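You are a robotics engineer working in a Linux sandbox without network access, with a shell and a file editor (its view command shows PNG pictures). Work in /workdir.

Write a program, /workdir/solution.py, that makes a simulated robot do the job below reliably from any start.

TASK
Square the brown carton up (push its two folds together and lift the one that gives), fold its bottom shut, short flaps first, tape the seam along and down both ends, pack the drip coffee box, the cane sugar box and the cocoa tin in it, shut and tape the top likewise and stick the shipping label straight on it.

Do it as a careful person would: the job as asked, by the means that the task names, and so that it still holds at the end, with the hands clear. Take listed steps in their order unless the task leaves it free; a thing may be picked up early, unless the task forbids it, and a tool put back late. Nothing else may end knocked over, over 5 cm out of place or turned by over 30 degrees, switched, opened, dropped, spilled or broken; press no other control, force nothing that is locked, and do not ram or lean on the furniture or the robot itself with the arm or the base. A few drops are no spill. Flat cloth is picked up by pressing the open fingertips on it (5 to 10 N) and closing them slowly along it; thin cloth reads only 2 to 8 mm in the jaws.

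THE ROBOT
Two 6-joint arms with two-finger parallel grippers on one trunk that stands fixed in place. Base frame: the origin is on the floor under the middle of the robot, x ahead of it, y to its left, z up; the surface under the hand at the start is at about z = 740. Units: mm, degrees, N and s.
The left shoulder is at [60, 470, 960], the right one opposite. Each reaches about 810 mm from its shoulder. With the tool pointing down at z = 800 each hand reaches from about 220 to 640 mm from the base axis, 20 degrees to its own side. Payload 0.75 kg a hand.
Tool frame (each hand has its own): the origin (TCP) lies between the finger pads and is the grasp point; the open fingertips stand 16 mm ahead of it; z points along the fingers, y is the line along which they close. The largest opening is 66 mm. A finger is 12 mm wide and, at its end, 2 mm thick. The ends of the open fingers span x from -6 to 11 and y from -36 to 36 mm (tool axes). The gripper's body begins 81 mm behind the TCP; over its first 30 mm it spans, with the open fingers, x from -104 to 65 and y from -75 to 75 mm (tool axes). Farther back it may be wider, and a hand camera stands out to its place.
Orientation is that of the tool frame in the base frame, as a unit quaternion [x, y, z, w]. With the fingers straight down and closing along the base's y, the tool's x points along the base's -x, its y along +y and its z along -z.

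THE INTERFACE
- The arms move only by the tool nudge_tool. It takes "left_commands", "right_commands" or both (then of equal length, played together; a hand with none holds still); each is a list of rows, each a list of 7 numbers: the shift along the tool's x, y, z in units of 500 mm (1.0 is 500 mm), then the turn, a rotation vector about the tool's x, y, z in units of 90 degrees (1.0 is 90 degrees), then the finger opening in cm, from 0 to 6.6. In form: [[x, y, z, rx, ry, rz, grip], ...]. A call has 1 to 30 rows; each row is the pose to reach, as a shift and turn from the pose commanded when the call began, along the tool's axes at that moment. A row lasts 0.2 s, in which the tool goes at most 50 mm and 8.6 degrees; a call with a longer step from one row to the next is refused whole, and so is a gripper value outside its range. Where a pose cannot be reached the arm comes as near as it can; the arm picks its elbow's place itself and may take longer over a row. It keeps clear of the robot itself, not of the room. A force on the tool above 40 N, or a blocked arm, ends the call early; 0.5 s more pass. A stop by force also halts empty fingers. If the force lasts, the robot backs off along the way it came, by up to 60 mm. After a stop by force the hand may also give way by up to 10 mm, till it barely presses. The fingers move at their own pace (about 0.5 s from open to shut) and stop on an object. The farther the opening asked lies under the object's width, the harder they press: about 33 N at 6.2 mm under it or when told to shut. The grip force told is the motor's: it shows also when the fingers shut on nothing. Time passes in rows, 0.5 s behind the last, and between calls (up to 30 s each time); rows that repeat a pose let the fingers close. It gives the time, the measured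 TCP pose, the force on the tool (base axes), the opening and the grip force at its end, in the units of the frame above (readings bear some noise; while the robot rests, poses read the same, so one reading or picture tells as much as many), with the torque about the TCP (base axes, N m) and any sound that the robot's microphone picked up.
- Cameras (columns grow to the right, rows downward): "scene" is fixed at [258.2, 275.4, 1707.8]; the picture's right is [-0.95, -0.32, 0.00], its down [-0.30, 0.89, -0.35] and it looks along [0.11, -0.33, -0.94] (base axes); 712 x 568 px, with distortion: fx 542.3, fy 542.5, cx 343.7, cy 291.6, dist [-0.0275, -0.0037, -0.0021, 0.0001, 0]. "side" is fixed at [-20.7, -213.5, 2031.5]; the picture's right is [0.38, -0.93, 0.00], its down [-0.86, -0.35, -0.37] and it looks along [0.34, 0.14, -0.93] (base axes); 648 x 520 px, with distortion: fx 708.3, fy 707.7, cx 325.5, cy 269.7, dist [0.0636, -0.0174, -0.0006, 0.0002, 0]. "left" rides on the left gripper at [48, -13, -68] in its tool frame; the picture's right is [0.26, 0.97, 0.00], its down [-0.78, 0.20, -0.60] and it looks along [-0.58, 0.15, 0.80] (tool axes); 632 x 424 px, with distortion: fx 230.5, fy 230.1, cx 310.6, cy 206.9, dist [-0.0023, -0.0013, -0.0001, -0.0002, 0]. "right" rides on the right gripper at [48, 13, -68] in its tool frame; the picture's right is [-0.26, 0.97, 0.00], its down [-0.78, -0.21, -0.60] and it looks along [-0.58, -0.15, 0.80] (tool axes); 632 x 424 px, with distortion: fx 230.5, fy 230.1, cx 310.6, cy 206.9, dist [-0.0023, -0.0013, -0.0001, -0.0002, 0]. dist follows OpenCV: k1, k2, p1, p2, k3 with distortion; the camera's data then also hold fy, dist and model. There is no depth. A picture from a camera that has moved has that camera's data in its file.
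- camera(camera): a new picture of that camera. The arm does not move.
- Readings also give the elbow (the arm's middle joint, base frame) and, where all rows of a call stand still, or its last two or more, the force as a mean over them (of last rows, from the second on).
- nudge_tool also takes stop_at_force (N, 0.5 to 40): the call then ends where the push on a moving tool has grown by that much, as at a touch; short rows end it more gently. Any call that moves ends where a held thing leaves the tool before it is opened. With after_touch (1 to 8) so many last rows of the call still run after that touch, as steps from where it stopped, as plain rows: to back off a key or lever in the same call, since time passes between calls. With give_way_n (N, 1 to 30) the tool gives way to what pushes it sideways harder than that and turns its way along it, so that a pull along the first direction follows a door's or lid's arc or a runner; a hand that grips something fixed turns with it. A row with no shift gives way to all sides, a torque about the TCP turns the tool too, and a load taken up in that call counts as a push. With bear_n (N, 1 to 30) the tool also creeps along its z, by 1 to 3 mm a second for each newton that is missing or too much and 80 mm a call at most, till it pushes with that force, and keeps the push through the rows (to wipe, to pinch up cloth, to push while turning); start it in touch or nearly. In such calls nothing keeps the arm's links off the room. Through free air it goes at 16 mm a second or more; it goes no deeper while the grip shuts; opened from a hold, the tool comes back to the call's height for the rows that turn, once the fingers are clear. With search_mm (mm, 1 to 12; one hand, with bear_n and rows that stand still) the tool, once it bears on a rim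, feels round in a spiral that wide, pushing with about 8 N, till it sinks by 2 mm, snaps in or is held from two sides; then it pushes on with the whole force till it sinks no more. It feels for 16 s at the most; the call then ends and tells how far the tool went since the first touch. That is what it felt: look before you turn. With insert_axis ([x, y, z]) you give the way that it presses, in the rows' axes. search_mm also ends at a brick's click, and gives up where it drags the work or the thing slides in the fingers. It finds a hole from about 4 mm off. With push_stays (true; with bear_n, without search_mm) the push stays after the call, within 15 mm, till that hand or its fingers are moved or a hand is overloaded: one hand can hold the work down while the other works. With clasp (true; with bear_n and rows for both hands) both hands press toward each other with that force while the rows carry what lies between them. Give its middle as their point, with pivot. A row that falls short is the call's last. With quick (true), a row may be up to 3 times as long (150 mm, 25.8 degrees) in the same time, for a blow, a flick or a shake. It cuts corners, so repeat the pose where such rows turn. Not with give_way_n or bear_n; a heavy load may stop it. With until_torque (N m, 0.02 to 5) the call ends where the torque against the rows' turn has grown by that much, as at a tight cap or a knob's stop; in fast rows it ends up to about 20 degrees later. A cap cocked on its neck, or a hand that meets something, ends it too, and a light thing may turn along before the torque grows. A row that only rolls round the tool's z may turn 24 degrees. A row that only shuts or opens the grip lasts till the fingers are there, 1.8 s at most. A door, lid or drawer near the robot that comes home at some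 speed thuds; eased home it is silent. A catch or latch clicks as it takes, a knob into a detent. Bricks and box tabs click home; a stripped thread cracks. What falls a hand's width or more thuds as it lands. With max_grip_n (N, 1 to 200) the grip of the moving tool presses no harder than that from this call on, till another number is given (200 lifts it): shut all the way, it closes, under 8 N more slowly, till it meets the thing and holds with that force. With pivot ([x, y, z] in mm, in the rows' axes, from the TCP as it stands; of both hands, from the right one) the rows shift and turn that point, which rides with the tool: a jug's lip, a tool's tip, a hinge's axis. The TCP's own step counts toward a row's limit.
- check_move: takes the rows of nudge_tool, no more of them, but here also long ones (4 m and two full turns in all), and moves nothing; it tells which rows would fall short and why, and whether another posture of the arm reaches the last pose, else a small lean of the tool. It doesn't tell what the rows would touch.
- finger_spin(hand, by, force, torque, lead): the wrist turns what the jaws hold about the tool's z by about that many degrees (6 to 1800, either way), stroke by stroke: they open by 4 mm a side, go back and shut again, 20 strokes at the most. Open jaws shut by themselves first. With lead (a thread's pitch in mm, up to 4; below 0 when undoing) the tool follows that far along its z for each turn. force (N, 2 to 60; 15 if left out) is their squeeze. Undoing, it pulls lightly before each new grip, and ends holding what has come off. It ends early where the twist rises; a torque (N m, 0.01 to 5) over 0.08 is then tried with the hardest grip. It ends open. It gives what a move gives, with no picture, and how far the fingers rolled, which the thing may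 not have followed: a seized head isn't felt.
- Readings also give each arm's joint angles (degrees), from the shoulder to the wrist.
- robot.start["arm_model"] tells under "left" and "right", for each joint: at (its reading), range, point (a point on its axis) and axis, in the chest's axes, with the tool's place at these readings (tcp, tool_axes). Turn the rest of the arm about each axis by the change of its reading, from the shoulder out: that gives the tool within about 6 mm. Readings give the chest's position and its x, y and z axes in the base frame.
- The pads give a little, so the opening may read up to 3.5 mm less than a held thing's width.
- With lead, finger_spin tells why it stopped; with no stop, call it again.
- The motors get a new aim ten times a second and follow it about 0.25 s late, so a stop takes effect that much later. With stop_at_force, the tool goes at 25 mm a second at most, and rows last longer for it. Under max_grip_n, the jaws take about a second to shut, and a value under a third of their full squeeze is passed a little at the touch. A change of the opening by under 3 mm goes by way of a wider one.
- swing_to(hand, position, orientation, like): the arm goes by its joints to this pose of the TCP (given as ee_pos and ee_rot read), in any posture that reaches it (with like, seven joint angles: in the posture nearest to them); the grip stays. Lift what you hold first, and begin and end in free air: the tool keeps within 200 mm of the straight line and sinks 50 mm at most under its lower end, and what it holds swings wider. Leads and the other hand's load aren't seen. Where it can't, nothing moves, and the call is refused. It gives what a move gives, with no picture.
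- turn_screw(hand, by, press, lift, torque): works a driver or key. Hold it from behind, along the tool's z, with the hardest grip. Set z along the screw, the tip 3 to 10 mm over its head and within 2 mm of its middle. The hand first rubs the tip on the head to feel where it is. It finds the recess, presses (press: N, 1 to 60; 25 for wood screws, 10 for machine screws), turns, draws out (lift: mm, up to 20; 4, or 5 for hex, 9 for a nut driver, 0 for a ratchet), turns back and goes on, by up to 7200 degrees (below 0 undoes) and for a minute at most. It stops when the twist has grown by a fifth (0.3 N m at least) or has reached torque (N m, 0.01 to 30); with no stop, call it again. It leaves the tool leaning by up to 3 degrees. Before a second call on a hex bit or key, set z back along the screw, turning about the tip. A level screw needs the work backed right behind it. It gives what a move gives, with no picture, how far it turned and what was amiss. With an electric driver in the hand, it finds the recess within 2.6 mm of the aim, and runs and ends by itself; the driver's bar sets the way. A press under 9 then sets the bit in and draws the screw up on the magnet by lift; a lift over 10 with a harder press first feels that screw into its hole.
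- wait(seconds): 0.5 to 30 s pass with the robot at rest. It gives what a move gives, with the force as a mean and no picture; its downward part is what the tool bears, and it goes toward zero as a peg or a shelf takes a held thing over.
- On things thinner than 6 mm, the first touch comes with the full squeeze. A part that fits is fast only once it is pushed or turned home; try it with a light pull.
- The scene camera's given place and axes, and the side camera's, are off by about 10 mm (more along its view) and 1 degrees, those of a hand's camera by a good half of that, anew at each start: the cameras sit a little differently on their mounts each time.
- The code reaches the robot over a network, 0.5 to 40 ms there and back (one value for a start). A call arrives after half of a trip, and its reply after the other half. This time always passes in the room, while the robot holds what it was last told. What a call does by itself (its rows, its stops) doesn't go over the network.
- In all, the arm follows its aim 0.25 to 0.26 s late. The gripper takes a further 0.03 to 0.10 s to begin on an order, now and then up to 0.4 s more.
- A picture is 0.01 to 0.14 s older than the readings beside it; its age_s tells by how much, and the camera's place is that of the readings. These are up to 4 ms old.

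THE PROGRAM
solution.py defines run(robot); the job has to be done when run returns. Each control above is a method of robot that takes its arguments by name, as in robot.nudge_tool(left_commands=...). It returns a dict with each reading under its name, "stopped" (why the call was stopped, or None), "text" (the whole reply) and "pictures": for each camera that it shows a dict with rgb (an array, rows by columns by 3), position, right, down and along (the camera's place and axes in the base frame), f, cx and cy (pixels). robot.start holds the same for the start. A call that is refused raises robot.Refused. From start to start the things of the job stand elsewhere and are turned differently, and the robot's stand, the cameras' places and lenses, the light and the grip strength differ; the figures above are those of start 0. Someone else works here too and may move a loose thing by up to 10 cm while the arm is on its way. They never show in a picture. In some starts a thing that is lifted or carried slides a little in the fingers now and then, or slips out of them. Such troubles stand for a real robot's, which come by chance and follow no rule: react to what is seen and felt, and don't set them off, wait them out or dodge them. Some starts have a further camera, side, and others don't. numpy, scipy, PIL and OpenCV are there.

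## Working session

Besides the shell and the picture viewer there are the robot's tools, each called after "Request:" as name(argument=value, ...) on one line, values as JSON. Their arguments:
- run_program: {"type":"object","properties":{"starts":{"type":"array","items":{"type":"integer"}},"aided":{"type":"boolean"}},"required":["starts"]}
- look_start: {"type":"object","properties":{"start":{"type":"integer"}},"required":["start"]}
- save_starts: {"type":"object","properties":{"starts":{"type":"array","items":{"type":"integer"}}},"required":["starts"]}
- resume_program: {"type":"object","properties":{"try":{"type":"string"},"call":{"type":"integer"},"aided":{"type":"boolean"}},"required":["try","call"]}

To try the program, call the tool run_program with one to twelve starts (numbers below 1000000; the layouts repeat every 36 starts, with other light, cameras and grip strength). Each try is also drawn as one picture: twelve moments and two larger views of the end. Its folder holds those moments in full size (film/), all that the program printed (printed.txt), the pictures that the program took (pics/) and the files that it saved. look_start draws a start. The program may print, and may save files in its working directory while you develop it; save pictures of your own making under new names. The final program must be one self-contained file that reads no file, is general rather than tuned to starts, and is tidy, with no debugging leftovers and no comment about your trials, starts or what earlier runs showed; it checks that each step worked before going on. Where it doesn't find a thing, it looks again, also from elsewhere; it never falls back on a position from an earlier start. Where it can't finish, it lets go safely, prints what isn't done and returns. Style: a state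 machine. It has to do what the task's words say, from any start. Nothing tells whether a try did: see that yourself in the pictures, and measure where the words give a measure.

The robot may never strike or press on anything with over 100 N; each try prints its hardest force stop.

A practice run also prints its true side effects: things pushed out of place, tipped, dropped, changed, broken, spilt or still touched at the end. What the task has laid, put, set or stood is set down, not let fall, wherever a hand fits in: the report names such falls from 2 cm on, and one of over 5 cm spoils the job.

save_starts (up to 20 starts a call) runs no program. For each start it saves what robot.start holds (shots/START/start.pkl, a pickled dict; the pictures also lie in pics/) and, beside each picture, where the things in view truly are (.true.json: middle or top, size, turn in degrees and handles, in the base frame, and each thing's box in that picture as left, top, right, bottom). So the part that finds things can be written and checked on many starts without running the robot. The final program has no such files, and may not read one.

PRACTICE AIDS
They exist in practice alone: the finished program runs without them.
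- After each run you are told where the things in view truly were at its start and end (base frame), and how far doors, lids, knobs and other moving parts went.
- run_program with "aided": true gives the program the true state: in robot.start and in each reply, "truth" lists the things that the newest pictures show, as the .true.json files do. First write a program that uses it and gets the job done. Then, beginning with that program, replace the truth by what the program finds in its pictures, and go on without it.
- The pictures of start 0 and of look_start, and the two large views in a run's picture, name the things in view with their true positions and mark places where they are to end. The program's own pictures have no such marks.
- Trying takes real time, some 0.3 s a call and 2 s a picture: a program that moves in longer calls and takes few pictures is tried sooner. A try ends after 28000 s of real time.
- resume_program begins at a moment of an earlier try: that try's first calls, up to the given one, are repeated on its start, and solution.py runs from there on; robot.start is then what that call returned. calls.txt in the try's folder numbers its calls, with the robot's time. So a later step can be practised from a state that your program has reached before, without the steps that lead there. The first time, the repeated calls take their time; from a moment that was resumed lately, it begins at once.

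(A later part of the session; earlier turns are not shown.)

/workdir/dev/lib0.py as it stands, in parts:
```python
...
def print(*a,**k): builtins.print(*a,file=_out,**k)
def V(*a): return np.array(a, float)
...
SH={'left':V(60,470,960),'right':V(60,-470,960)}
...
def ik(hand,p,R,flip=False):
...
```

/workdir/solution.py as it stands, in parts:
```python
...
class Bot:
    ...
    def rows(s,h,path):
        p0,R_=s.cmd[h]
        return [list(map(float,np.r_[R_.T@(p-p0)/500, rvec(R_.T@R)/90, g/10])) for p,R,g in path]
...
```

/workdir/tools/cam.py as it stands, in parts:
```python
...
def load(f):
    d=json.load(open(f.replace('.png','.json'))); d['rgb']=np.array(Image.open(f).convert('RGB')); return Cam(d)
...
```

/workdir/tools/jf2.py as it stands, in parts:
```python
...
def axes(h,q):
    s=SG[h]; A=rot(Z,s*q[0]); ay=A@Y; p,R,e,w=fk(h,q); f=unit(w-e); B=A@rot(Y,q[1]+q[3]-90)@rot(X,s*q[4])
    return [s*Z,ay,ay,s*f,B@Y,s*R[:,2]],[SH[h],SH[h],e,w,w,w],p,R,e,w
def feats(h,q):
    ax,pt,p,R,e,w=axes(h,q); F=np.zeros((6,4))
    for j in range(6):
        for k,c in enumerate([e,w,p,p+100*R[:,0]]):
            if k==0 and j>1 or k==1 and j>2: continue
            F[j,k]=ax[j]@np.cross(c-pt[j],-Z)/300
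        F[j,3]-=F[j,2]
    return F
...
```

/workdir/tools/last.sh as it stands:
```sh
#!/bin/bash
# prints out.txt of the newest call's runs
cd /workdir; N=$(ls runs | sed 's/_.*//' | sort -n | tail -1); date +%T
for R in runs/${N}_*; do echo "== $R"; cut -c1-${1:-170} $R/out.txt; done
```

```bash
cd /workdir; cat > tools/jf3.py <<'E'
exec(open('/workdir/tools/jf2.py').read().split('D=[]')[0])
A=[];B=[];FF=[]
for d in sys.argv[1:]:
  L=pickle.load(open(d+'/log.pkl','rb'))
  for h in SH:
    for i,(cmd,r,kw) in enumerate(L):
        if r['stopped'] and '010' not in d: 
            if i>12: break
        qm=V(*r[h+'_joint angles']); qs=[ik(h,*cmd[h],f) for f in (0,1)]
        if qs[0] is None: continue
        qc=min(qs,key=lambda q:np.abs(q-qm).sum())
        ax,pt,p,R,e,w=axes(h,qm); F=V(*r[h+'_contact_force']); T=V(*r[h+'_ft_torque'])
        tau=np.array([ax[j]@(np.cross(p-pt[j],F)/1000+T) for j in range(6)])
        A.append((qm-qc)[J]); B.append(tau); FF.append(feats(h,qm))
A=np.array(A);B=np.array(B);FF=np.array(FF); print(len(A))
for j in range(6):
    M=np.c_[B[:,j],FF[:,j]]
    r=least_squares(lambda x:np.r_[M@x-A[:,j],x[1:]*.05],np.zeros(5),loss='soft_l1',f_scale=.2); e=M@r.x-A[:,j]
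    print(j+1,'deg/Nm, sag',r.x,'K Nm/rad %.1f'%(57.3/r.x[0]),'rms %.2f'%np.median(abs(e)),'tau std %.2f'%B[:,j].std(),np.percentile(B[:,j],[5,25,50,75,95]))
E
python tools/jf3.py runs/010_start12 runs/010_start48; python tools/jf3.py runs/010_start* runs/009_start* runs/007_start{12,48,84,120}; python - <<'E'
import pickle
L=pickle.load(open('/workdir/runs/009_start12/log.pkl','rb'))
print(L[2][1]['text'][:900])
E
```

```text
192
1 deg/Nm, sag [0.42 0.   0.   0.   0.  ] K Nm/rad 137.0 rms 0.24 tau std 0.40 [-0.62 -0.21  0.04  0.28  0.64]
2 deg/Nm, sag [ 0.44 -0.56  0.42  0.37  0.38] K Nm/rad 130.0 rms 0.32 tau std 0.66 [-0.84 -0.41  0.04  0.56  1.28]
3 deg/Nm, sag [ 0.4  -0.    0.58 -0.04  0.09] K Nm/rad 142.1 rms 0.17 tau std 1.10 [-1.53 -0.85  0.16  1.07  1.74]
4 deg/Nm, sag [-0.31 -0.   -0.    1.11 -0.07] K Nm/rad -185.7 rms 0.23 tau std 0.19 [-0.34 -0.12  0.01  0.14  0.29]
5 deg/Nm, sag [-0.16  0.    0.    0.54 -0.18] K Nm/rad -352.6 rms 0.15 tau std 0.69 [-1.08 -0.46  0.04  0.67  1.09]
6 deg/Nm, sag [ 6.88  0.    0.    0.   -0.33] K Nm/rad 8.3 rms 0.22 tau std 0.05 [-0.07 -0.04  0.01  0.04  0.07]
414
1 deg/Nm, sag [0.75 0.   0.   0.   0.  ] K Nm/rad 76.0 rms 0.26 tau std 2.19 [-6.65 -0.63 -0.09  0.21  0.62]
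2 deg/Nm, sag [ 0.39 -1.63 -0.51  1.03 -1.19] K Nm/rad 147.9 rms 0.41 tau std 1.26 [-2.66 -0.77 -0.08  0.56  1.66]
3 deg/Nm, sag [0.33 0.   0.16 0.32 0.3 ] K Nm/rad 174.8 rms 0.21 tau std 1.51 [-1.41 -0.49  0.45  1.6   3.62]
4 deg/Nm, sag [ 0.88  0.   -0.    1.84 -0.55] K Nm/rad 65.1 rms 0.25 tau std 0.75 [-2.   -0.29 -0.04  0.09  0.29]
5 deg/Nm, sag [ 0.32  0.   -0.    0.61 -0.7 ] K Nm/rad 177.5 rms 0.34 tau std 0.86 [-0.88 -0.22  0.23  0.72  1.33]
6 deg/Nm, sag [ 1.93  0.    0.    0.   -0.16] K Nm/rad 29.7 rms 0.38 tau std 0.08 [-0.19 -0.05 -0.01  0.03  0.07]
time: 10.5
left_ee_pos: [430.0, 83.5, 760.3]
left_ee_rot: [0.694, 0.697, -0.135, 0.124]
left_contact_force: [-0.4, 1.0, 0.9]
left_ft_torque: [0.03, -0.07, 0.05]
left_finger_gap: 0.1
left_gripper_force: 20.8
left_joint angles: [40.2, 44.4, 0.0, 83.9, 25.5, 41.2, -67.5]
left_elbow: [252.9, 308.7, 1131.9]
right_ee_pos: [427.3, -331.3, 757.6]
right_ee_rot: [-0.647, 0.649, 0.286, 0.278]
right_contact_force: [-0.9, 0.1, 0.8]
right_ft_torque: [-0.27, -0.33, -0.06]
right_finger_gap: 0.0
right_gripper_force: 20.9
right_joint angles: [-1.1, 37.9, 0.0, 114.6, 65.3, 53.6, -144.2]
right_elbow: [289.2, -475.4, 1161.0]
right joints allow a turn about the tool's z of: [320.0, -30.0]
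chest position: [-0.0, -0.1, 960.0]
chest axes: [[1.0, 0.0, 0.0001], [0.0, 1.0, -0.0001], [-0.0001, 0.0001, 1.0]]
stopped in row 8 (right hand): the force on the tool changed by as much as was asked; the commanded pose now l
```

```bash
cd /workdir; cat > tools/jf3.py <<'E'
exec(open('/workdir/tools/jf2.py').read().split('D=[]')[0])
A=[];B=[];FF=[]
P=np.array([[0,0,0,0],[.19,.64,.16,.43],[0,.57,.05,.38],[0,0,.92,0],[0,0,.55,-.16],[0,0,0,-.28]])
for d in sys.argv[1:]:
  try: L=pickle.load(open(d+'/log.pkl','rb'))
  except: continue
  for h in SH:
    ns=0
    for i,(cmd,r,kw) in enumerate(L):
        if r['stopped'] and 'stop_at_force' not in kw: break
        qm=V(*r[h+'_joint angles']); qs=[ik(h,*cmd[h],f) for f in (0,1)]
        if qs[0] is None: continue
        qc=min(qs,key=lambda q:np.abs(q-qm).sum())
        ax,pt,p,R,e,w=axes(h,qm); F=V(*r[h+'_contact_force']); T=V(*r[h+'_ft_torque'])
        if np.linalg.norm(F)<11: continue
        tau=np.array([ax[j]@(np.cross(p+16*R[:,2]-pt[j],F)/1000) for j in range(6)])
        A.append((qm-qc)[J]-(feats(h,qm)*P).sum(1)); B.append(tau)
        if len(A)%9==0: print(d[-11:],h[0],'F',F,'T',T,'tau',tau,'e',A[-1])
A=np.array(A);B=np.array(B); print(len(A))
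for j in range(5):
    r=least_squares(lambda x:B[:,j]*x-A[:,j],[0],loss='soft_l1',f_scale=.3); e=B[:,j]*r.x-A[:,j]
    print(j+1,'deg/Nm',r.x,'mad %.2f'%np.median(abs(e)),'tau rms %.2f'%np.sqrt((B[:,j]**2).mean()))
E
python tools/jf3.py runs/00[4579]_start* runs/008_start{12,48}| cut -c1-190
```

```text
007_start12 l F [-7.6 15.8  7. ] T [ 0.01  0.02 -0.07] tau [-2.95 -0.37  3.76 -1.11  3.32  0.  ] e [-1.99 -2.58  0.77 -0.82  1.66 -0.31]
007_start12 r F [ -4.4 -13.2   1.3] T [-0.02 -0.07  0.14] tau [-4.25  1.35  3.54 -1.62  1.4  -0.  ] e [-3.48 -1.32  0.65 -1.6   0.67  0.15]
07_start120 l F [-4.4 11.5  5.6] T [ 0.09  0.   -0.02] tau [-2.52 -0.81  2.32 -0.8   0.7  -0.  ] e [-1.61 -2.61  1.48 -1.58  0.99  1.12]
07_start120 r F [ -3.8 -11.8   1. ] T [-0.19 -0.06  0.08] tau [-3.7   1.12  3.   -1.46  0.61 -0.  ] e [-2.77 -1.59  0.95 -1.05  0.08 -0.33]
007_start48 l F [-4.3 10.1  4. ] T [ 0.04 -0.01 -0.02] tau [-2.03 -0.13  2.45 -0.78  0.65  0.  ] e [-1.22 -2.36  1.24 -0.99  0.64  0.66]
007_start48 l F [-5.1 21.8  9.1] T [ 0.16  0.05 -0.2 ] tau [-6.68 -1.5   3.5  -1.5   0.48 -0.  ] e [-4.6  -2.52  1.26 -1.73  0.6   0.4 ]
007_start48 r F [  0.  -20.2  -0.5] T [-0.01 -0.03  0.17] tau [-7.81  1.29  2.64 -2.93  0.22 -0.  ] e [-6.31 -0.28  0.84 -2.75  0.41 -0.24]
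09_start120 r F [-20.6 -10.2  24.6] T [-0.49  1.26 -0.14] tau [ 3.75 -6.15  2.84 -0.23 -1.46 -0.  ] e [ 2.55 -2.1   1.49  0.74  0.47 -0.37]
008_start12 l F [-9.1 18.6  8.7] T [ 0.06 -0.02 -0.05] tau [-3.48 -0.72  4.34 -1.3   3.78  0.  ] e [-2.71 -2.27  0.47 -1.27  1.87 -0.22]
008_start12 r F [ -8.3 -17.   11.8] T [-0.19  0.05  0.04] tau [-4.98 -2.15  3.27 -1.8   1.87  0.  ] e [-4.05 -1.86  0.4  -1.5   1.11 -0.04]
008_start12 r F [-6.4  1.5 25. ] T [-0.07  0.38 -0.02] tau [ 1.04 -8.09 -1.72  0.8   1.87  0.  ] e [ 1.29 -2.76 -0.8   0.42  1.95  0.74]
008_start12 r F [ -3.9 -10.5  24.7] T [-0.27  0.12  0.03] tau [-3.69 -8.68 -2.69 -0.55  0.38 -0.  ] e [-11.65  -4.81   2.64   0.02   1.27  -9.42]
008_start48 l F [-6.8 11.5  6.5] T [ 0.    0.03 -0.07] tau [-0.56 -1.63  1.03 -0.16  1.77 -0.  ] e [-1.63 -3.21  1.68  0.04  0.34 -0.24]
008_start48 r F [-9.2  2.2 17.7] T [-0.22 -0.1  -0.04] tau [ 1.4  -4.55  1.23  0.4   3.46 -0.  ] e [ 0.51 -2.43  0.52  1.57  1.33  0.03]
133
1 deg/Nm [0.76] mad 0.33 tau rms 4.93
2 deg/Nm [0.45] mad 1.57 tau rms 3.66
3 deg/Nm [0.27] mad 0.35 tau rms 3.00
4 deg/Nm [0.92] mad 0.21 tau rms 1.59
5 deg/Nm [0.51] mad 0.33 tau rms 2.04
```

```bash
cd /workdir
cat > dev/lib1.py <<'E'
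import re, math, pickle, json, os, builtins
import numpy as np
import cv2
from scipy.spatial.transform import Rotation as Rot
from scipy.optimize import least_squares
np.set_printoptions(precision=1, suppress=True, linewidth=170)
_out=open('out.txt','a',buffering=1) if 'runs' in os.getcwd() else None
def print(*a,**k): builtins.print(*a,file=_out,**k)
def V(*a): return np.array(a, float)
def unit(v): v=np.asarray(v,float); return v/np.linalg.norm(v)
def rot(axis, deg): return Rot.from_rotvec(unit(axis)*math.radians(deg)).as_matrix()
X,Y,Z=np.eye(3)
def rvec(R): return np.degrees(Rot.from_matrix(R).as_rotvec())
def turn(v): return Rot.from_rotvec(np.radians(v)).as_matrix()
def slerp(A,B,t): return A@turn(rvec(A.T@B)*t)
def cs(a): return math.cos(math.radians(a)),math.sin(math.radians(a))
SH={'left':V(60,470,960),'right':V(60,-470,960)}
SG={'left':-1,'right':1}
LU=math.hypot(300,60); AU=math.degrees(math.atan2(60,300)); LF=300.; LT=199.8
R0=np.column_stack([-Z,Y,X])
LO=V(-175,-104,2,-175,-105,-175); HI=V(175,70,178,175,126,175)
def pitched(head,down,roll=0): return rot(Z,head)@rot(Y,down)@rot(X,roll)@R0
def chain(h,q):
    s=SG[h]; A=rot(Z,s*q[0]); ay=A@Y
    A=A@rot(Y,q[1]); e=SH[h]+A@V(60,0,300)
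    A=A@rot(Y,q[2]-90); f=A@X; w=e+LF*f
    A=A@rot(X,s*q[3]); by=A@Y; A=A@rot(Y,q[4])@rot(X,s*q[5])
    return w+LT*A@X, A@R0, np.array([s*Z,ay,ay,s*f,by,s*A@X]), np.array([SH[h],SH[h],e,w,w,w])
def fk(h,q): return chain(h,q)[:2]
def iks(h,p,R):
    s=SG[h]; w=p-LT*R[:,2]-SH[h]
    q0=math.degrees(math.atan2(w[1],w[0])); r=math.hypot(w[0],w[1]); d=np.linalg.norm(w)
    if d>LU+LF-1 or d<60: return []
    a=math.degrees(math.acos((LU**2+d*d-LF**2)/(2*LU*d))); b=math.degrees(math.acos((LU**2+LF**2-d*d)/(2*LU*LF)))
    q1=90-math.degrees(math.atan2(w[2],r))-a-AU; q2=180-b+AU
    e=Rot.from_matrix((rot(Z,q0)@rot(Y,q1+q2-90)).T@R@R0.T).as_euler('XYX',degrees=True)
    return [V(s*q0,q1,q2,s*k[0],k[1],s*k[2]) for k in (e,V((e[0]+360)%360-180,-e[1],(e[2]+360)%360-180))]
def ik(h,p,R,near):
    c=[near+(q-near+180)%360-180 for q in iks(h,p,R)]
    if not c: raise RuntimeError(f'unreachable {h} {p}')
    return min(c,key=lambda q:np.abs(q-near).sum())
SAG=np.array([[0,0,0,0],[.19,.64,.16,.43],[0,.57,.05,.38],[0,0,.92,0],[0,0,.55,-.16],[0,0,0,0]])/300
FRIC=V(.34,.13,.36,.22,.18,.42); FRIC_LOAD=V(0,.51,.36,0,0,0); GIVE=V(.76,.32,.29,.92,.51,2.)/1000
def joint_model(h,q):
    p,R,ax,pt=chain(h,q); mass=np.array([pt[2],pt[3],p,p+100*R[:,0]])
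    F=np.einsum('jk,jmk->jm',ax,np.cross(mass[None]-pt[:,None],-Z)); F[:,3]-=F[:,2]
    sag=(F*SAG).sum(1)
    return sag,FRIC+FRIC_LOAD*abs(sag),p,R,ax,pt
class Arm:
    def __init__(s,h,r):
        s.h=h; s.q=np.delete(V(*r[h+'_joint angles']),2); s.dir=np.zeros(6); s.g=66.; s.F=np.zeros(3); s.tip=V(0,0,16); s.load=None
        s.p,s.R=fk(h,s.q); s.cmd=(s.p,s.R)
    def command(s,q,F):
        sag,fr,p,R,ax,pt=joint_model(s.h,q)
        tau=(ax*np.cross(p+R@s.tip-pt,F)).sum(1)
        if s.load is not None: tau+=(ax*np.cross(p+R@s.load[0]-pt,s.load[1]*Z)).sum(1)
        return q-sag+fr*s.dir+GIVE*tau
    def step(s,p,R,g,F):
        q=ik(s.h,p,R,s.q); s.dir=np.clip(s.dir+(q-s.q)/.08,-1,1); s.q=q; s.p,s.R,s.g,s.F=p,R,g,F
        if (q<LO).any() or (q>HI).any(): print('LIMIT',s.h,q)
        return (*fk(s.h,s.command(q,F)),g)
    def line(s,p=None,R=None,g=None,F=None,step=30,deg=6,n=1,frm=None):
        p0,R_,g0,F0=frm or (s.p,s.R,s.g,s.F)
        p=p0 if p is None else np.asarray(p,float); R=R_ if R is None else R; g=g0 if g is None else g; F=F0 if F is None else np.asarray(F,float)
        n=max(n,math.ceil(max(np.linalg.norm(p-p0)/step,np.linalg.norm(rvec(R_.T@R))/deg,np.linalg.norm(F-F0)/4)))
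        return [(p0+(p-p0)*k/n,slerp(R_,R,k/n),g,F0+(F-F0)*k/n) for k in range(1,n+1)]
    def by(s,d,**k): return s.line(s.p+np.asarray(d,float),**k)
    def to(s,P,R=None,**k):
        R=s.R if R is None else R
        return s.line(np.asarray(P,float)-R@s.tip,R,**k)
    @property
    def P(s): return s.p+s.R@s.tip
class Bot:
    def __init__(s,robot,arms=None):
        s.r=robot; s.last=dict(robot.start); s.n=0; s.pics={}; s.log=[]; s.T={}
        s.arm=arms or {h:Arm(h,s.last) for h in SH}; s.L=s.arm['left']; s.R=s.arm['right']; s.note()
    def note(s):
        t=s.last.get('truth') or []
        if isinstance(t,dict): t=t['things']
        s.now={x['name']:x for x in t}; s.T.update(s.now)
    def pose(s,h): return V(*s.last[h+'_ee_pos']), Rot.from_quat(s.last[h+'_ee_rot']).as_matrix()
    def at(s,h): p,R=s.pose(h); return p+R@s.arm[h].tip
    def err(s,h): return s.at(h)-s.arm[h].P
    def force(s,h): return V(*s.last[h+'_contact_force'])
    def took(s,r):
        s.n+=1; s.last.update(r); s.pics.update(r.get('pictures') or {}); s.note()
        s.log.append((s.n,{h:dict(a.__dict__) for h,a in s.arm.items()},{k:v for k,v in r.items() if k!='pictures'}))
        for l in r['text'].split('\n'):
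            if re.search('sound|hear|micro',l): print('   SOUND',l[:120])
        return r
    def play(s,left=None,right=None,**kw):
        paths={h:v for h,v in (('left',left),('right',right)) if v}
        n=max(len(v) for v in paths.values()); rows={h:[] for h in paths}; prev={h:s.arm[h].cmd for h in paths}
        for k in range(n):
            nxt={h:s.arm[h].step(*v[min(k,len(v)-1)]) for h,v in paths.items()}
            m=max(math.ceil(max(np.linalg.norm(nxt[h][0]-prev[h][0])/49,np.linalg.norm(rvec(prev[h][1].T@nxt[h][1]))/8.5,.1)) for h in paths)
            for h in paths:
                rows[h]+=[(prev[h][0]+(nxt[h][0]-prev[h][0])*j/m,slerp(prev[h][1],nxt[h][1],j/m),nxt[h][2]) for j in range(1,m+1)]
            prev=nxt
        n=len(rows[h]); per=math.ceil(n/math.ceil(n/30))
        for i in range(0,n,per):
            a={}
            for h,v in rows.items():
                p0,R_=s.arm[h].cmd
                a[h+'_commands']=[list(map(float,np.r_[R_.T@(p-p0)/500, rvec(R_.T@R)/90, g/10])) for p,R,g in v[i:i+per]]
                s.arm[h].cmd=v[i:i+per][-1][:2]
            r=s.took(s.r.nudge_tool(**a,**kw))
            if r['stopped']:
                print('STOP',s.n,r['stopped'][:110])
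                for h in rows:
                    A=s.arm[h]; A.q=np.delete(V(*r[h+'_joint angles']),2); A.p,A.R=fk(h,A.q); A.dir[:]=0; A.F=np.zeros(3); A.cmd=fk(h,A.command(A.q,A.F))
                break
        return r
    def go(s,h,P=None,R=None,kw={},**k):
        a=s.arm[h]; return s.play(**{h:a.to(a.P if P is None else P,R,**k)},**kw)
    def by(s,h,d,kw={},**k): return s.play(**{h:s.arm[h].by(d,**k)},**kw)
    def swing(s,h,P,R,near=None):
        a=s.arm[h]; p=np.asarray(P,float)-R@a.tip
        c=[q for q in iks(h,p,R) if (q>LO+3).all() and (q<HI-3).all()]
        if not c: raise RuntimeError(f'no posture {h} {p} {iks(h,p,R)}')
        q=min(c,key=lambda q:np.abs(q[3:]-(V(0,40,0) if near is None else near)).sum())
        a.dir=np.sign(q-a.q); a.q=q; a.p,a.R,a.F=p,R,np.zeros(3); qc=a.command(q,a.F); a.cmd=fk(h,qc)
        return s.took(s.r.swing_to(hand=h,position=list(map(float,a.cmd[0])),orientation=list(map(float,Rot.from_matrix(a.cmd[1]).as_quat())),like=list(map(float,np.insert(qc,2,0)))))
    def look(s,c): return s.took(s.r.camera(camera=c))['pictures'][c]
    def wait(s,t): return s.took(s.r.wait(seconds=t))
    def show(s,tag='',hs='lr',end='\n'):
        print(f'[{s.n}] {tag}',*[f'{h[0]} {s.at(h)} e{s.err(h)} F{np.round(s.force(h)).astype(int)}' for h in SH if h[0] in hs],end=end)
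def cstate(b,tag=''):
    T=b.now; c=T.get('brown carton',{})
    s=' '.join(f"{''.join(w[0] for w in n.split()[2:])}={t['now']:.0f}" for n,t in sorted(T.items()) if 'now' in t and 'carton' in n and (abs(t['now'])>0.6) and 'back wall' not in n)
    print(f' <{tag}>',np.array(c.get('centre',[]),int),c.get('yaw'),c.get('tilt'),s)
def finish(b):
    pickle.dump(b.log,open('log.pkl','wb')); print('calls',b.n,'t',b.last['time'])
def start_no():
    m=re.search(r'start(\d+)',os.getcwd()); return int(m.group(1)) if m else 0
E
cat > dev/e7.py <<'E'
def ang(b): return b.T['brown carton left wall']['now']
def geom(b):
    p=V(*b.T['brown carton back wall']['pivot']); q=V(*b.T['brown carton left wall']['pivot'])
    return p, q+unit(q-p)*150
def mv(b,h,P,R,g):
    b.arm[h].g=g
    if b.pose(h)[0][2]>900: b.swing(h,P,R)
    else: b.go(h,P,R)
def low(R,g=0):
    c=[V(x,y,16) for x in(-5,5) for y in(-2-g/2,2+g/2)]; m=min((R@k)[2] for k in c)
    return np.mean([k for k in c if (R@k)[2]<m+.3],0)
def land(b,hs,P,R,g=0):
    for h,p,r in zip(hs,P,R): b.arm[h].tip=low(r,g); mv(b,h,V(*p,790),r,g)
    b.play(**{h:b.arm[h].to(V(*p,752),step=20,n=4) for h,p in zip(hs,P)}); b.show('air')
    b.play(**{h:b.arm[h].to(V(*p,731),step=6) for h,p in zip(hs,P)}); b.show('table')
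    return {h:b.at(h)[2] for h in hs}
def trial(b,name,RL,RR,zr,f=22,lift='right'):
    pr,pl=geom(b); L,R=b.L,b.R
    z=land(b,list(SH),[pl[:2]+V(0,12),pr[:2]-V(0,22)],[RL,RR])
    b.play(L.to(V(pl[0],pl[1]+12,z['left']-3)),R.to(V(pr[0],pr[1]-22,z['right']+zr)))
    b.play(L.by((0,-6,0),n=3),R.by((0,24,0),step=6)); b.show('near',end=''); cstate(b)
    b.play(L.line(F=(0,-f*.4,0),n=3),R.line(F=(0,f*.4,0),n=3)); b.show('half',end=''); cstate(b)
    b.play(L.line(F=(0,-f,0),n=3),R.line(F=(0,f,0),n=3)); b.show('full',end=''); cstate(b)
    b.look('right')
    for k in range(3):
        b.by(lift,(0,0,12),step=4); b.show(name,end=''); cstate(b)
        if ang(b)>6: return True
    b.by(lift,(0,0,-30),step=10)
    b.play(L.by((0,8,0),F=(0,0,0)),R.by((0,-12,0),F=(0,0,0))); b.play(L.by((0,0,40)),R.by((0,0,40)))
def onward(b):
    L,R=b.L,b.R; pr,pl=geom(b); th=ang(b); co,si=cs(th); c=R.P*V(1,0,0)+V(0,pr[1]+150*co,743.5)
    b.play(L.line(F=(0,-3,0)),R.to(c+150*V(0,-co,si),F=(0,3,0)))
    for a in range(int(th)+12,135,12):
        co,si=cs(a); b.go('right',c+150*V(0,-co,si),step=10); b.show(a,'r',end=''); cstate(b)
    b.look('scene'); b.look('side')
    b.by('right',(0,-130,0),F=(0,0,0),step=10); cstate(b); b.wait(3); cstate(b)
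def expC(b):
    pr,pl=geom(b); xe=pl[0]-127; y=pl[1]-155
    z=land(b,['left'],[(xe-14,y)],[pitched(-30,33,-90)],66)['left']
    b.go('left',V(xe-14,y,z+5.5)); b.show('up','l'); b.look('left')
    for k in range(4): b.by('left',(12,0,0),step=4); b.show('','l',end=''); cstate(b)
    b.look('left'); b.by('left',(0,0,-2),F=(0,0,-5)); b.show('','l',end=''); cstate(b)
    pr,pl=geom(b); z=land(b,['right'],[(pr[0]-75,pr[1]-14)],[pitched(90,40,90)],66)['right']
    b.go('right',V(pr[0]-75,pr[1]+10,z),step=6)
    for k in range(4): b.by('right',(0,1,10),step=5); b.show('','r',end=''); cstate(b)
    b.look('left')
def run(robot):
    b=Bot(robot); s=start_no(); v=s//36
    try:
        if v==0: (trial(b,'a',pitched(-90,68,0),pitched(90,43,0),-1) or trial(b,'b',pitched(-90,58,0),pitched(90,43,0),1,27)) and onward(b)
        if v==1: (trial(b,'a',pitched(-90,68,0),pitched(90,60,0),3.5) or trial(b,'b',pitched(-90,68,0),pitched(90,60,0),5,27)) and onward(b)
        if v==2: expC(b)
    finally: finish(b)
E
cat dev/lib1.py dev/e7.py > solution.py
```

```text
(no output)
```

Request:
run_program(starts=[12,48,84], aided=true)

```text
start 12: the program ran to its end; ended at 38 s after 26 calls; force stops 0; side effects: none; picture: runs/011_start12/film.png
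truly, at the start (base frame, mm): brown carton middle [433.0, -47.0, 742.0], turned -90.0 degrees; drip coffee box middle [317.0, 152.0, 761.0], turned -160.0 degrees; brown carton inside top [388.0, -47.0, 818.0], turned -90.0 degrees; cane sugar box middle [403.0, 263.0, 755.0], turned -139.0 degrees; cocoa tin middle [599.0, 94.0, 760.0], turned 92.0 degrees; shipping label middle [531.0, 258.0, 815.0], turned -90.0 degrees; label feeder middle [564.0, 258.0, 777.0], turned -90.0 degrees; brown carton back bottom flap middle [344.0, -197.0, 751.0], turned to 0.0 degrees (shut 90.0, open 0.0); brown carton front bottom flap middle [344.0, -47.0, 742.0], turned to 0.0 degrees (shut 90.0, open 0.0); brown carton left bottom flap middle [348.0, -17.0, 748.0], turned to 0.0 degrees (shut 90.0, open 0.0); brown carton back wall middle [433.0, -197.0, 751.0], turned to 178.0 degrees (shut 90.0, open 0.0); brown carton left wall middle [433.0, -17.0, 748.0], turned to 2.0 degrees (shut 90.0, open 0.0); brown carton left top flap middle [518.0, -17.0, 748.0], turned to 0.0 degrees (shut 90.0, open 0.0); brown carton back top flap middle [522.0, -197.0, 751.0], turned to 0.0 degrees (shut 90.0, open 0.0); brown carton front top flap middle [522.0, -47.0, 742.0], turned to 0.0 degrees (shut 90.0, open 0.0); scrap tray middle [423.0, 605.0, 754.0], turned -90.0 degrees
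truly, at the end (base frame, mm): brown carton middle [455.0, -30.0, 742.0], turned -86.0 degrees; drip coffee box middle [317.0, 152.0, 761.0], turned -160.0 degrees; brown carton inside top [411.0, -33.0, 818.0], turned -86.0 degrees; cane sugar box middle [403.0, 263.0, 755.0], turned -139.0 degrees; cocoa tin middle [599.0, 94.0, 760.0], turned 92.0 degrees; shipping label middle [531.0, 258.0, 815.0], turned -90.0 degrees; brown carton left wall middle [453.0, 7.0, 774.0], turned to 22.3 degrees (shut 90.0, open 0.0); brown carton back wall middle [466.0, -168.0, 803.0], turned to 157.7 degrees (shut 90.0, open 0.0); brown carton back bottom flap middle [377.0, -175.0, 803.0], turned to -0.0 degrees (shut 90.0, open 0.0); brown carton left top flap middle [537.0, 13.0, 774.0], turned to 0.0 degrees (shut 90.0, open 0.0); brown carton right bottom flap middle [384.0, -211.0, 770.0], turned to -0.0 degrees (shut 90.0, open 0.0); brown carton left bottom flap middle [368.0, 0.0, 774.0], turned to 0.0 degrees (shut 90.0, open 0.0); brown carton back top flap middle [554.0, -161.0, 803.0], turned to -0.0 degrees (shut 90.0, open 0.0); brown carton front top flap middle [544.0, -23.0, 742.0], turned to 0.2 degrees (shut 90.0, open 0.0); brown carton front bottom flap middle [367.0, -36.0, 742.0], turned to 0.0 degrees (shut 90.0, open 0.0); brown carton right top flap middle [553.0, -198.0, 770.0], turned to -0.0 degrees (shut 90.0, open 0.0)
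truly, parts that move: brown carton back bottom flap turns from 90 (shut) to 0 (open) degrees: 0 at the start, 0 to 0 on the way, -0 at the end; brown carton front bottom flap turns from 90 (shut) to 0 (open) degrees: 0 at the start, 0 to 0 on the way, 0 at the end; brown carton left bottom flap turns from 90 (shut) to 0 (open) degrees: 0 at the start, 0 to 0 on the way, 0 at the end; brown carton back wall turns from 90 (shut) to 0 (open) degrees: 178 at the start, 113.1 to 178 on the way, 157.7 at the end; brown carton left wall turns from 90 (shut) to 0 (open) degrees: 2 at the start, 2 to 66.9 on the way, 22.3 at the end; brown carton left top flap turns from 90 (shut) to 0 (open) degrees: 0 at the start, 0 to 0 on the way, 0 at the end; brown carton back top flap turns from 90 (shut) to 0 (open) degrees: 0 at the start, 0 to 0 on the way, -0 at the end; brown carton front top flap turns from 90 (shut) to 0 (open) degrees: 0 at the start, 0 to 0.3 on the way, 0.2 at the end

start 48: the program ran to its end; ended at 38 s after 25 calls; force stops 0; side effects: none; picture: runs/011_start48/film.png
truly, at the start (base frame, mm): brown carton middle [433.0, -47.0, 742.0], turned -90.0 degrees; drip coffee box middle [317.0, 152.0, 761.0], turned -160.0 degrees; brown carton inside top [388.0, -47.0, 818.0], turned -90.0 degrees; cane sugar box middle [403.0, 263.0, 755.0], turned -139.0 degrees; cocoa tin middle [599.0, 94.0, 760.0], turned 92.0 degrees; shipping label middle [531.0, 258.0, 815.0], turned -90.0 degrees; brown carton back bottom flap middle [344.0, -197.0, 751.0], turned to 0.0 degrees (shut 90.0, open 0.0); brown carton front bottom flap middle [344.0, -47.0, 742.0], turned to 0.0 degrees (shut 90.0, open 0.0); brown carton left bottom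 flap middle [348.0, -17.0, 748.0], turned to 0.0 degrees (shut 90.0, open 0.0); brown carton back wall middle [433.0, -197.0, 751.0], turned to 178.0 degrees (shut 90.0, open 0.0); brown carton right bottom flap middle [348.0, -227.0, 744.0], turned to -0.0 degrees (shut 90.0, open 0.0); brown carton left wall middle [433.0, -17.0, 748.0], turned to 2.0 degrees (shut 90.0, open 0.0); brown carton right wall middle [433.0, -227.0, 744.0], turned to 2.0 degrees (shut 90.0, open 0.0); label feeder middle [564.0, 258.0, 777.0], turned -90.0 degrees; brown carton back top flap middle [522.0, -197.0, 751.0], turned to 0.0 degrees (shut 90.0, open 0.0); brown carton left top flap middle [518.0, -17.0, 748.0], turned to 0.0 degrees (shut 90.0, open 0.0)
truly, at the end (base frame, mm): brown carton middle [499.0, 24.0, 742.0], turned -91.0 degrees; drip coffee box middle [317.0, 152.0, 761.0], turned -160.0 degrees; brown carton inside top [455.0, 24.0, 818.0], turned -91.0 degrees; cane sugar box middle [403.0, 263.0, 755.0], turned -139.0 degrees; cocoa tin middle [653.0, 117.0, 760.0], turned 64.0 degrees; shipping label middle [531.0, 258.0, 815.0], turned -90.0 degrees; brown carton left wall middle [500.0, 62.0, 778.0], turned to 25.4 degrees (shut 90.0, open 0.0); brown carton left bottom flap middle [415.0, 63.0, 778.0], turned to 0.0 degrees (shut 90.0, open 0.0); brown carton left top flap middle [585.0, 61.0, 778.0], turned to 0.0 degrees (shut 90.0, open 0.0); label feeder middle [564.0, 258.0, 777.0], turned -90.0 degrees; brown carton front bottom flap middle [411.0, 25.0, 742.0], turned to 0.4 degrees (shut 90.0, open 0.0); brown carton front top flap middle [588.0, 23.0, 742.0], turned to 0.2 degrees (shut 90.0, open 0.0); brown carton right wall middle [498.0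, -150.0, 774.0], turned to 25.4 degrees (shut 90.0, open 0.0); brown carton back wall middle [498.0, -112.0, 810.0], turned to 154.6 degrees (shut 90.0, open 0.0); brown carton right bottom flap middle [413.0, -149.0, 774.0], turned to -0.0 degrees (shut 90.0, open 0.0); brown carton right top flap middle [583.0, -151.0, 774.0], turned to -0.0 degrees (shut 90.0, open 0.0)
truly, parts that move: brown carton back bottom flap turns from 90 (shut) to 0 (open) degrees: 0 at the start, 0 to 0 on the way, 0 at the end; brown carton front bottom flap turns from 90 (shut) to 0 (open) degrees: 0 at the start, 0 to 0.4 on the way, 0.4 at the end; brown carton left bottom flap turns from 90 (shut) to 0 (open) degrees: 0 at the start, 0 to 0 on the way, 0 at the end; brown carton back wall turns from 90 (shut) to 0 (open) degrees: 178 at the start, 111 to 178 on the way, 154.6 at the end; brown carton right bottom flap turns from 90 (shut) to 0 (open) degrees: -0 at the start, -0 to -0 on the way, -0 at the end; brown carton left wall turns from 90 (shut) to 0 (open) degrees: 2 at the start, 2 to 69 on the way, 25.4 at the end; brown carton right wall turns from 90 (shut) to 0 (open) degrees: 2 at the start, 2 to 69 on the way, 25.4 at the end; brown carton back top flap turns from 90 (shut) to 0 (open) degrees: 0 at the start, 0 to 0 on the way, 0 at the end

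start 84: the program ran to its end; ended at 24 s after 20 calls; force stops 0; side effects: none; picture: runs/011_start84/film.png
truly, at the start (base frame, mm): drip coffee box middle [317.0, 152.0, 761.0], turned -160.0 degrees; brown carton inside top [388.0, -47.0, 818.0], turned -90.0 degrees; cane sugar box middle [403.0, 263.0, 755.0], turned -139.0 degrees; cocoa tin middle [599.0, 94.0, 760.0], turned 92.0 degrees; shipping label middle [531.0, 258.0, 815.0], turned -90.0 degrees; brown carton back bottom flap middle [344.0, -197.0, 751.0], turned to 0.0 degrees (shut 90.0, open 0.0); brown carton front bottom flap middle [344.0, -47.0, 742.0], turned to 0.0 degrees (shut 90.0, open 0.0); brown carton left bottom flap middle [348.0, -17.0, 748.0], turned to 0.0 degrees (shut 90.0, open 0.0); brown carton back wall middle [433.0, -197.0, 751.0], turned to 178.0 degrees (shut 90.0, open 0.0); brown carton left wall middle [433.0, -17.0, 748.0], turned to 2.0 degrees (shut 90.0, open 0.0); brown carton back top flap middle [522.0, -197.0, 751.0], turned to 0.0 degrees (shut 90.0, open 0.0); brown carton front top flap middle [522.0, -47.0, 742.0], turned to 0.0 degrees (shut 90.0, open 0.0); brown carton left top flap middle [518.0, -17.0, 748.0], turned to 0.0 degrees (shut 90.0, open 0.0); label feeder middle [564.0, 258.0, 777.0], turned -90.0 degrees; red tape gun middle [457.0, -458.0, 769.0], turned 10.0 degrees
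truly, at the end (base frame, mm): brown carton middle [472.0, -43.0, 742.0], turned -93.0 degrees; drip coffee box middle [317.0, 152.0, 761.0], turned -160.0 degrees; brown carton inside top [427.0, -41.0, 818.0], turned -93.0 degrees; cane sugar box middle [403.0, 263.0, 755.0], turned -139.0 degrees; cocoa tin middle [599.0, 94.0, 760.0], turned 92.0 degrees; shipping label middle [531.0, 258.0, 815.0], turned -90.0 degrees; brown carton front bottom flap middle [383.0, -38.0, 742.0], turned to 0.6 degrees (shut 90.0, open 0.0); brown carton back bottom flap middle [375.0, -188.0, 751.0], turned to 0.4 degrees (shut 90.0, open 0.0); brown carton right bottom flap middle [378.0, -218.0, 744.0], turned to -0.0 degrees (shut 90.0, open 0.0); brown carton left bottom flap middle [389.0, -9.0, 748.0], turned to -0.2 degrees (shut 90.0, open 0.0); brown carton right wall middle [463.0, -223.0, 744.0], turned to 2.0 degrees (shut 90.0, open 0.0); brown carton back wall middle [464.0, -193.0, 751.0], turned to 178.0 degrees (shut 90.0, open 0.0); brown carton left wall middle [474.0, -13.0, 748.0], turned to 2.0 degrees (shut 90.0, open 0.0); brown carton right top flap middle [547.0, -227.0, 744.0], turned to 0.1 degrees (shut 90.0, open 0.0); brown carton back top flap middle [553.0, -197.0, 751.0], turned to 0.1 degrees (shut 90.0, open 0.0); red tape gun middle [457.0, -458.0, 769.0], turned 10.0 degrees
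truly, parts that move: brown carton back bottom flap turns from 90 (shut) to 0 (open) degrees: 0 at the start, 0 to 0.5 on the way, 0.4 at the end; brown carton front bottom flap turns from 90 (shut) to 0 (open) degrees: 0 at the start, 0 to 0.6 on the way, 0.6 at the end; brown carton left bottom flap turns from 90 (shut) to 0 (open) degrees: 0 at the start, -0.2 to 0 on the way, -0.2 at the end; brown carton back wall turns from 90 (shut) to 0 (open) degrees: 178 at the start, 178 to 178 on the way, 178 at the end; brown carton left wall turns from 90 (shut) to 0 (open) degrees: 2 at the start, 2 to 2 on the way, 2 at the end; brown carton back top flap turns from 90 (shut) to 0 (open) degrees: 0 at the start, 0 to 0.1 on the way, 0.1 at the end; brown carton front top flap turns from 90 (shut) to 0 (open) degrees: 0 at the start, 0 to 0.5 on the way, 0.5 at the end; brown carton left top flap turns from 90 (shut) to 0 (open) degrees: 0 at the start, -0.1 to 0 on the way, -0.1 at the end
```

```bash
cd /workdir; tools/last.sh
```

```text
16:48:54
== runs/011_start12
[3] air l [431.6  70.5 752.9] e[-1.4  0.5  0.9] F[0 0 2] r [ 433.9 -324.4  753.7] e[ 0.9 -0.4  1.7] F[-3  1  2]
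[4] table l [432.2  68.8 743.2] e[-0.8 -1.2 12.2] F[-14  16  22] r [ 436.7 -323.3  738.4] e[3.7 0.7 7.4] F[-6  2 12]
[6] near l [436.3  66.2 743.8] e[3.3 2.2 3.6] F[-3  6  6] r [ 434.  -302.5  741.6] e[ 1.  -2.5  4.2] F[-1 -3  0] <> [433 -43 743] -90.0 0 lw=2
[7] half l [437.1  65.1 743.9] e[4.1 1.1 3.7] F[-1 13  4] r [ 434.8 -302.6  741.5] e[ 1.8 -2.6  4.1] F[ -1 -12   2] <> [432 -44 743] -89.0 1 lw=2
[8] full l [437.3  64.5 744.2] e[4.3 0.5 4. ] F[-4 27  3] r [ 435.7 -302.2  741.5] e[ 2.7 -2.2  4.1] F[  1 -25   0] <> [433 -44 743] -89.0 0 lw=2
[10] a l [436.6  64.  744.1] e[3.6 0.  3.9] F[-4 25  1] r [ 436.  -301.7  752.5] e[ 3.  -1.7  3.1] F[  3 -22  -2] <> [432 -44 742] -89.0 0 lw=6 rw=6
[11] a l [435.8  63.  744.1] e[ 2.8 -1.   3.9] F[-4 25  0] r [ 437.  -300.7  766.1] e[ 4.  -0.7  4.7] F[  5 -21  -1] <> [432 -45 742] -89.0 0 lw=11 rw=11
[13] 23 r [ 436.3 -297.   802.7] e[ 3.3 -9.1  0.6] F[ 3 -8 -2] <> [432 -45 755] -89.0 7 lw=8 rw=8
[14] 35 r [ 442.4 -289.1  832.8] e[  9.4 -16.4   3.3] F[ -1 -12   0] <> [433 -44 764] -88.0 12 lw=8 rw=8
[15] 47 r [ 433.8 -251.7  856.5] e[0.8 0.4 3.3] F[ 0 -3 -2] <> [430 -46 745] -90.0 1 lw=48 rw=48
[16] 59 r [ 433.  -226.1  874.8] e[-0.   1.   2.8] F[ 0 -2 -2] <> [430 -47 745] -90.0 1 lw=61 rw=61
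[17] 71 r [ 441.3 -211.1  886.4] e[  8.3 -12.4   1. ] F[ -1 -10  -2] <> [434 -47 747] -88.0 2 lw=66 rw=66
[18] 83 r [ 454.6 -199.2  891.2] e[ 21.6 -31.1  -1.2] F[ -3 -19   2] <> [443 -42 747] -87.0 3 lw=66 rw=66
STOP 19 stopped in row 4 (right hand): the arm was blocked (hand on something outside); the commanded pose is now the 
[19] 95 r [ 470.  -190.3  889.6] e[-0.4  0.   0.4] F[0 0 0] <> [455 -32 746] -86.0 2 lw=67 rw=67
[20] 107 r [ 430.8 -105.1  885.8] e[-2.2  0.9 -1.1] F[-4 -3  1] <> [455 -30 742] -86.0 0 lw=22 rw=22
[21] 119 r [431.4 -76.4 873.4] e[-1.6  0.8 -1.3] F[-3 -3  0] <> [455 -30 742] -86.0 0 lw=22 rw=22
[22] 131 r [431.  -51.2 856.4] e[-2.   0.3 -0.3] F[-4 -3  2] <> [455 -30 742] -86.0 0 lw=22 rw=22
 <> [455 -30 742] -86.0 0 lw=22 rw=22
 <> [455 -30 742] -86.0 0 lw=22 rw=22
calls 26 t 38.3
== runs/011_start48
[3] air l [432.8  70.3 752.4] e[-0.2  0.3  0.4] F[-2  0  2] r [ 431.6 -324.7  751.4] e[-1.4 -0.7 -0.6] F[-2 -1  2]
[4] table l [435.   69.  743.3] e[ 2.  -1.  12.3] F[-12  13  24] r [ 434.1 -324.8  738.3] e[ 1.1 -0.8  7.3] F[-11  -6  20]
[6] near l [436.8  67.1 743.7] e[3.8 3.1 3.4] F[-4  6  7] r [ 435.2 -304.3  741.9] e[ 2.2 -4.3  0.2] F[-4 -3  2] <> [433 -42 742] -90.0 0 lw=2 rw=2
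[7] half l [437.6  66.9 744. ] e[4.6 2.9 3.7] F[-4 15  3] r [ 436.8 -303.6  741.6] e[ 3.8 -3.6 -0.1] F[ -1 -11   2] <> [434 -42 742] -90.0 0 lw=2 rw=2
[8] full l [438.1  66.1 744.3] e[5.1 2.1 4. ] F[ 1 24  1] r [ 437.9 -303.4  741.5] e[ 4.9 -3.4 -0.2] F[  0 -26   0] <> [435 -42 742] -90.0 0 lw=2 rw=2
[10] a l [438.3  65.7 744.3] e[5.3 1.7 4. ] F[ 1 23  0] r [ 438.8 -302.   758.3] e[ 5.8 -2.   4.5] F[  5 -22  -1] <> [435 -42 742] -90.0 0 lw=9 rw=9
[12] 20 r [ 438.7 -298.4  796.3] e[ 5.7 -9.7  1.5] F[ 0 -9 -2] <> [435 -43 752] -90.0 5 lw=10 rw=10
[13] 32 r [ 442.6 -291.9  826. ] e[  9.6 -16.9   3. ] F[  0 -11  -1] <> [436 -42 761] -89.0 10 lw=10 rw=10
[14] 44 r [ 434.4 -256.6  851.1] e[ 1.4 -0.9  3.4] F[-1 -4 -1] <> [433 -45 744] -91.0 1 lw=47 rw=47
[15] 56 r [ 433.4 -230.8  870.7] e[0.4 0.8 2.8] F[ 0 -4 -2] <> [433 -45 745] -91.0 1 lw=60 rw=60
[16] 68 r [ 438.6 -212.5  884.6] e[ 5.6 -8.6  2.1] F[-4 -9  0] <> [435 -45 747] -90.0 2 lw=66 rw=66
[17] 80 r [ 454.6 -209.4  888.7] e[ 21.6 -35.6  -2.6] F[ -4 -20   1] <> [442 -44 749] -87.0 3 lw=65 rw=65
[18] 92 r [ 467.  -192.8  889.4] e[ 34.  -50.3  -4. ] F[ -4 -24   1] <> [453 -33 747] -87.0 3 lw=67 rw=67
STOP 19 stopped in row 3 (right hand): the arm was blocked (hand on something outside); the commanded pose is now the 
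[19] 104 r [ 471.  -191.8  886.8] e[-0.5  0.1 -0. ] F[4 1 0] <> [456 -30 746] -86.0 2 lw=67 rw=67
STOP 20 stopped in row 11 (right hand): the arm was blocked (hand on something outside); the commanded pose is now the
[20] 116 r [ 487.  -169.3  879.1] e[-0.5 -0.7 -0.3] F[4 0 0] <> [478  -6 742] -87.0 0 lw=69 rw=69
STOP 21 stopped in row 12 (right hand): the arm was blocked (hand on something outside); the commanded pose is now the
[21] 128 r [ 497.6 -142.5  879.2] e[-0.  -0.1  1. ] F[2 1 1] <> [499  23 742] -91.0 0 lw=68 rw=68
 <> [499  24 742] -91.0 0 lw=25 rw=25
 <> [499  24 742] -91.0 0 lw=25 rw=25
calls 25 t 37.7
== runs/011_start84
[2] air l [290.8 -98.8 754.9] e[-1.2 -1.8  2.9] F[0 5 2] r [ 335.1 -109.8  971.5] e[-0.4 -0.   0.7] F[0 1 0]
[3] table l [ 291.4 -102.3  742.3] e[-0.6 -5.3 11.3] F[-4 11 12] r [ 335.1 -109.8  971.5] e[-0.4 -0.   0.7] F[1 1 0]
[4] up l [ 290.3 -100.3  752.1] e[-1.7 -3.3  4.4] F[ 2 -5 -4]
[6]  l [303.7 -99.4 750.9] e[-0.3 -2.4  3.2] F[-2  4  2] <> [433 -47 742] -90.0 0 lw=2
[7]  l [ 314.7 -100.   750.6] e[-1.3 -3.   2.9] F[-4  5  3] <> [445 -48 742] -90.0 0 lw=2
[8]  l [ 326.6 -100.2  750.9] e[-1.4 -3.2  3.2] F[-2  4  3] <> [457 -50 742] -91.0 0 lw=2
[9]  l [ 338.7 -100.1  751.2] e[-1.3 -3.1  3.5] F[-3  4  2] <> [470 -51 742] -92.0 0 lw=2
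[11]  l [339.2 -97.6 741.9] e[-0.8 -0.6 -3.8] F[-2  3  7] <> [470 -51 742] -92.0 0 lw=2
[13] air l [339.2 -97.7 741.9] e[-0.8 -0.7 -3.8] F[-3  4  6] r [ 386.5 -320.1  751.4] e[-1.5 -0.1 -0.6] F[-3  1  3]
[14] table l [339.3 -97.6 742. ] e[-0.7 -0.6 -3.8] F[-1  1  5] r [ 386.6 -320.6  734.3] e[-1.4 -0.6  3.3] F[-9 -4 15]
[16]  r [ 386.  -295.8  743.4] e[-2.  -0.8 -0.9] F[ 3 -1 -4] <> [472 -45 744] -92.0 1 lw=2
[17]  r [ 386.3 -294.9  753. ] e[-1.7 -0.9 -1.3] F[ 2  0 -4] <> [472 -44 746] -92.0 3 lw=2
[18]  r [ 386.3 -293.4  763.9] e[-1.7 -0.4 -0.4] F[ 3  0 -2] <> [472 -43 742] -93.0 0 lw=2
[19]  r [ 385.4 -291.8  773.6] e[-2.6  0.2 -0.7] F[ 4 -1 -3] <> [472 -43 742] -93.0 0 lw=2
calls 20 t 23.6
```

```bash
cd /workdir
cat > tools/layout.py <<'E'
import json,glob,numpy as np,cv2,math
def things(s):
    T={}
    for f in glob.glob(f'/workdir/shots/{s}/pics/*.true.json'):
        d=json.load(open(f))
        for t in (d['things'] if isinstance(d,dict) else d): T.setdefault(t['name'],t)
    return T
if __name__=='__main__':
    k=.24; W,H=int(1300*k),int(700*k); im=np.full((H*6,W*6,3),255,np.uint8)
    for s in range(36):
        T=things(s); o=np.array([(s%6)*W,(s//6)*H])
        px=lambda p:(o+np.array([(550-p[1])*k,(830-p[0])*k])).astype(int)
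        def rect(c,yaw,a,b,col,th=1):
            u=np.array([math.cos(math.radians(yaw)),math.sin(math.radians(yaw))]); v=np.array([-u[1],u[0]]); c=np.array(c[:2])
            cv2.polylines(im,[np.array([px(c+u*i*a/2+v*j*b/2) for i,j in((-1,-1),(1,-1),(1,1),(-1,1))])],True,col,th); return u
        cv2.rectangle(im,tuple(o),tuple(o+[W,H]),(200,200,200))
        for x in(200,400,600): cv2.line(im,tuple(px((x,550))),tuple(px((x,-750))),(230,230,230))
        for y in(-400,-200,0,200): cv2.line(im,tuple(px((130,y))),tuple(px((830,y))),(230,230,230) if y else (160,160,160))
        w=T['brown carton inside']; yaw=w['yaw']; u=np.array([math.cos(math.radians(yaw)),math.sin(math.radians(yaw))]); c=np.array(w['top'][:2])+44*np.array([-u[1],u[0]])
        rect(c+75*u,yaw,360,251,(40,110,170),2)
        for n,col in(('drip coffee box',(130,130,0)),('cane sugar box',(0,190,220)),('cocoa tin',(0,0,220)),('label feeder',(0,0,0)),('red tape gun',(0,0,160))):
            if n in T: t=T[n]; rect(t['centre'],t['yaw'],*t['size'][:2],col,2)
        for n,t in T.items():
            if 'carton' not in n and n not in('drip coffee box','cane sugar box','cocoa tin','label feeder','red tape gun','shipping label') and 'size' in t and 'centre' in t: rect(t['centre'],t['yaw'],*t['size'][:2],(0,160,0))
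        cv2.putText(im,str(s),tuple(o+[3,14]),0,.5,(0,0,0))
    cv2.imwrite('/workdir/view/m.png',im)
E
python tools/layout.py
```

```text
(no output)
```

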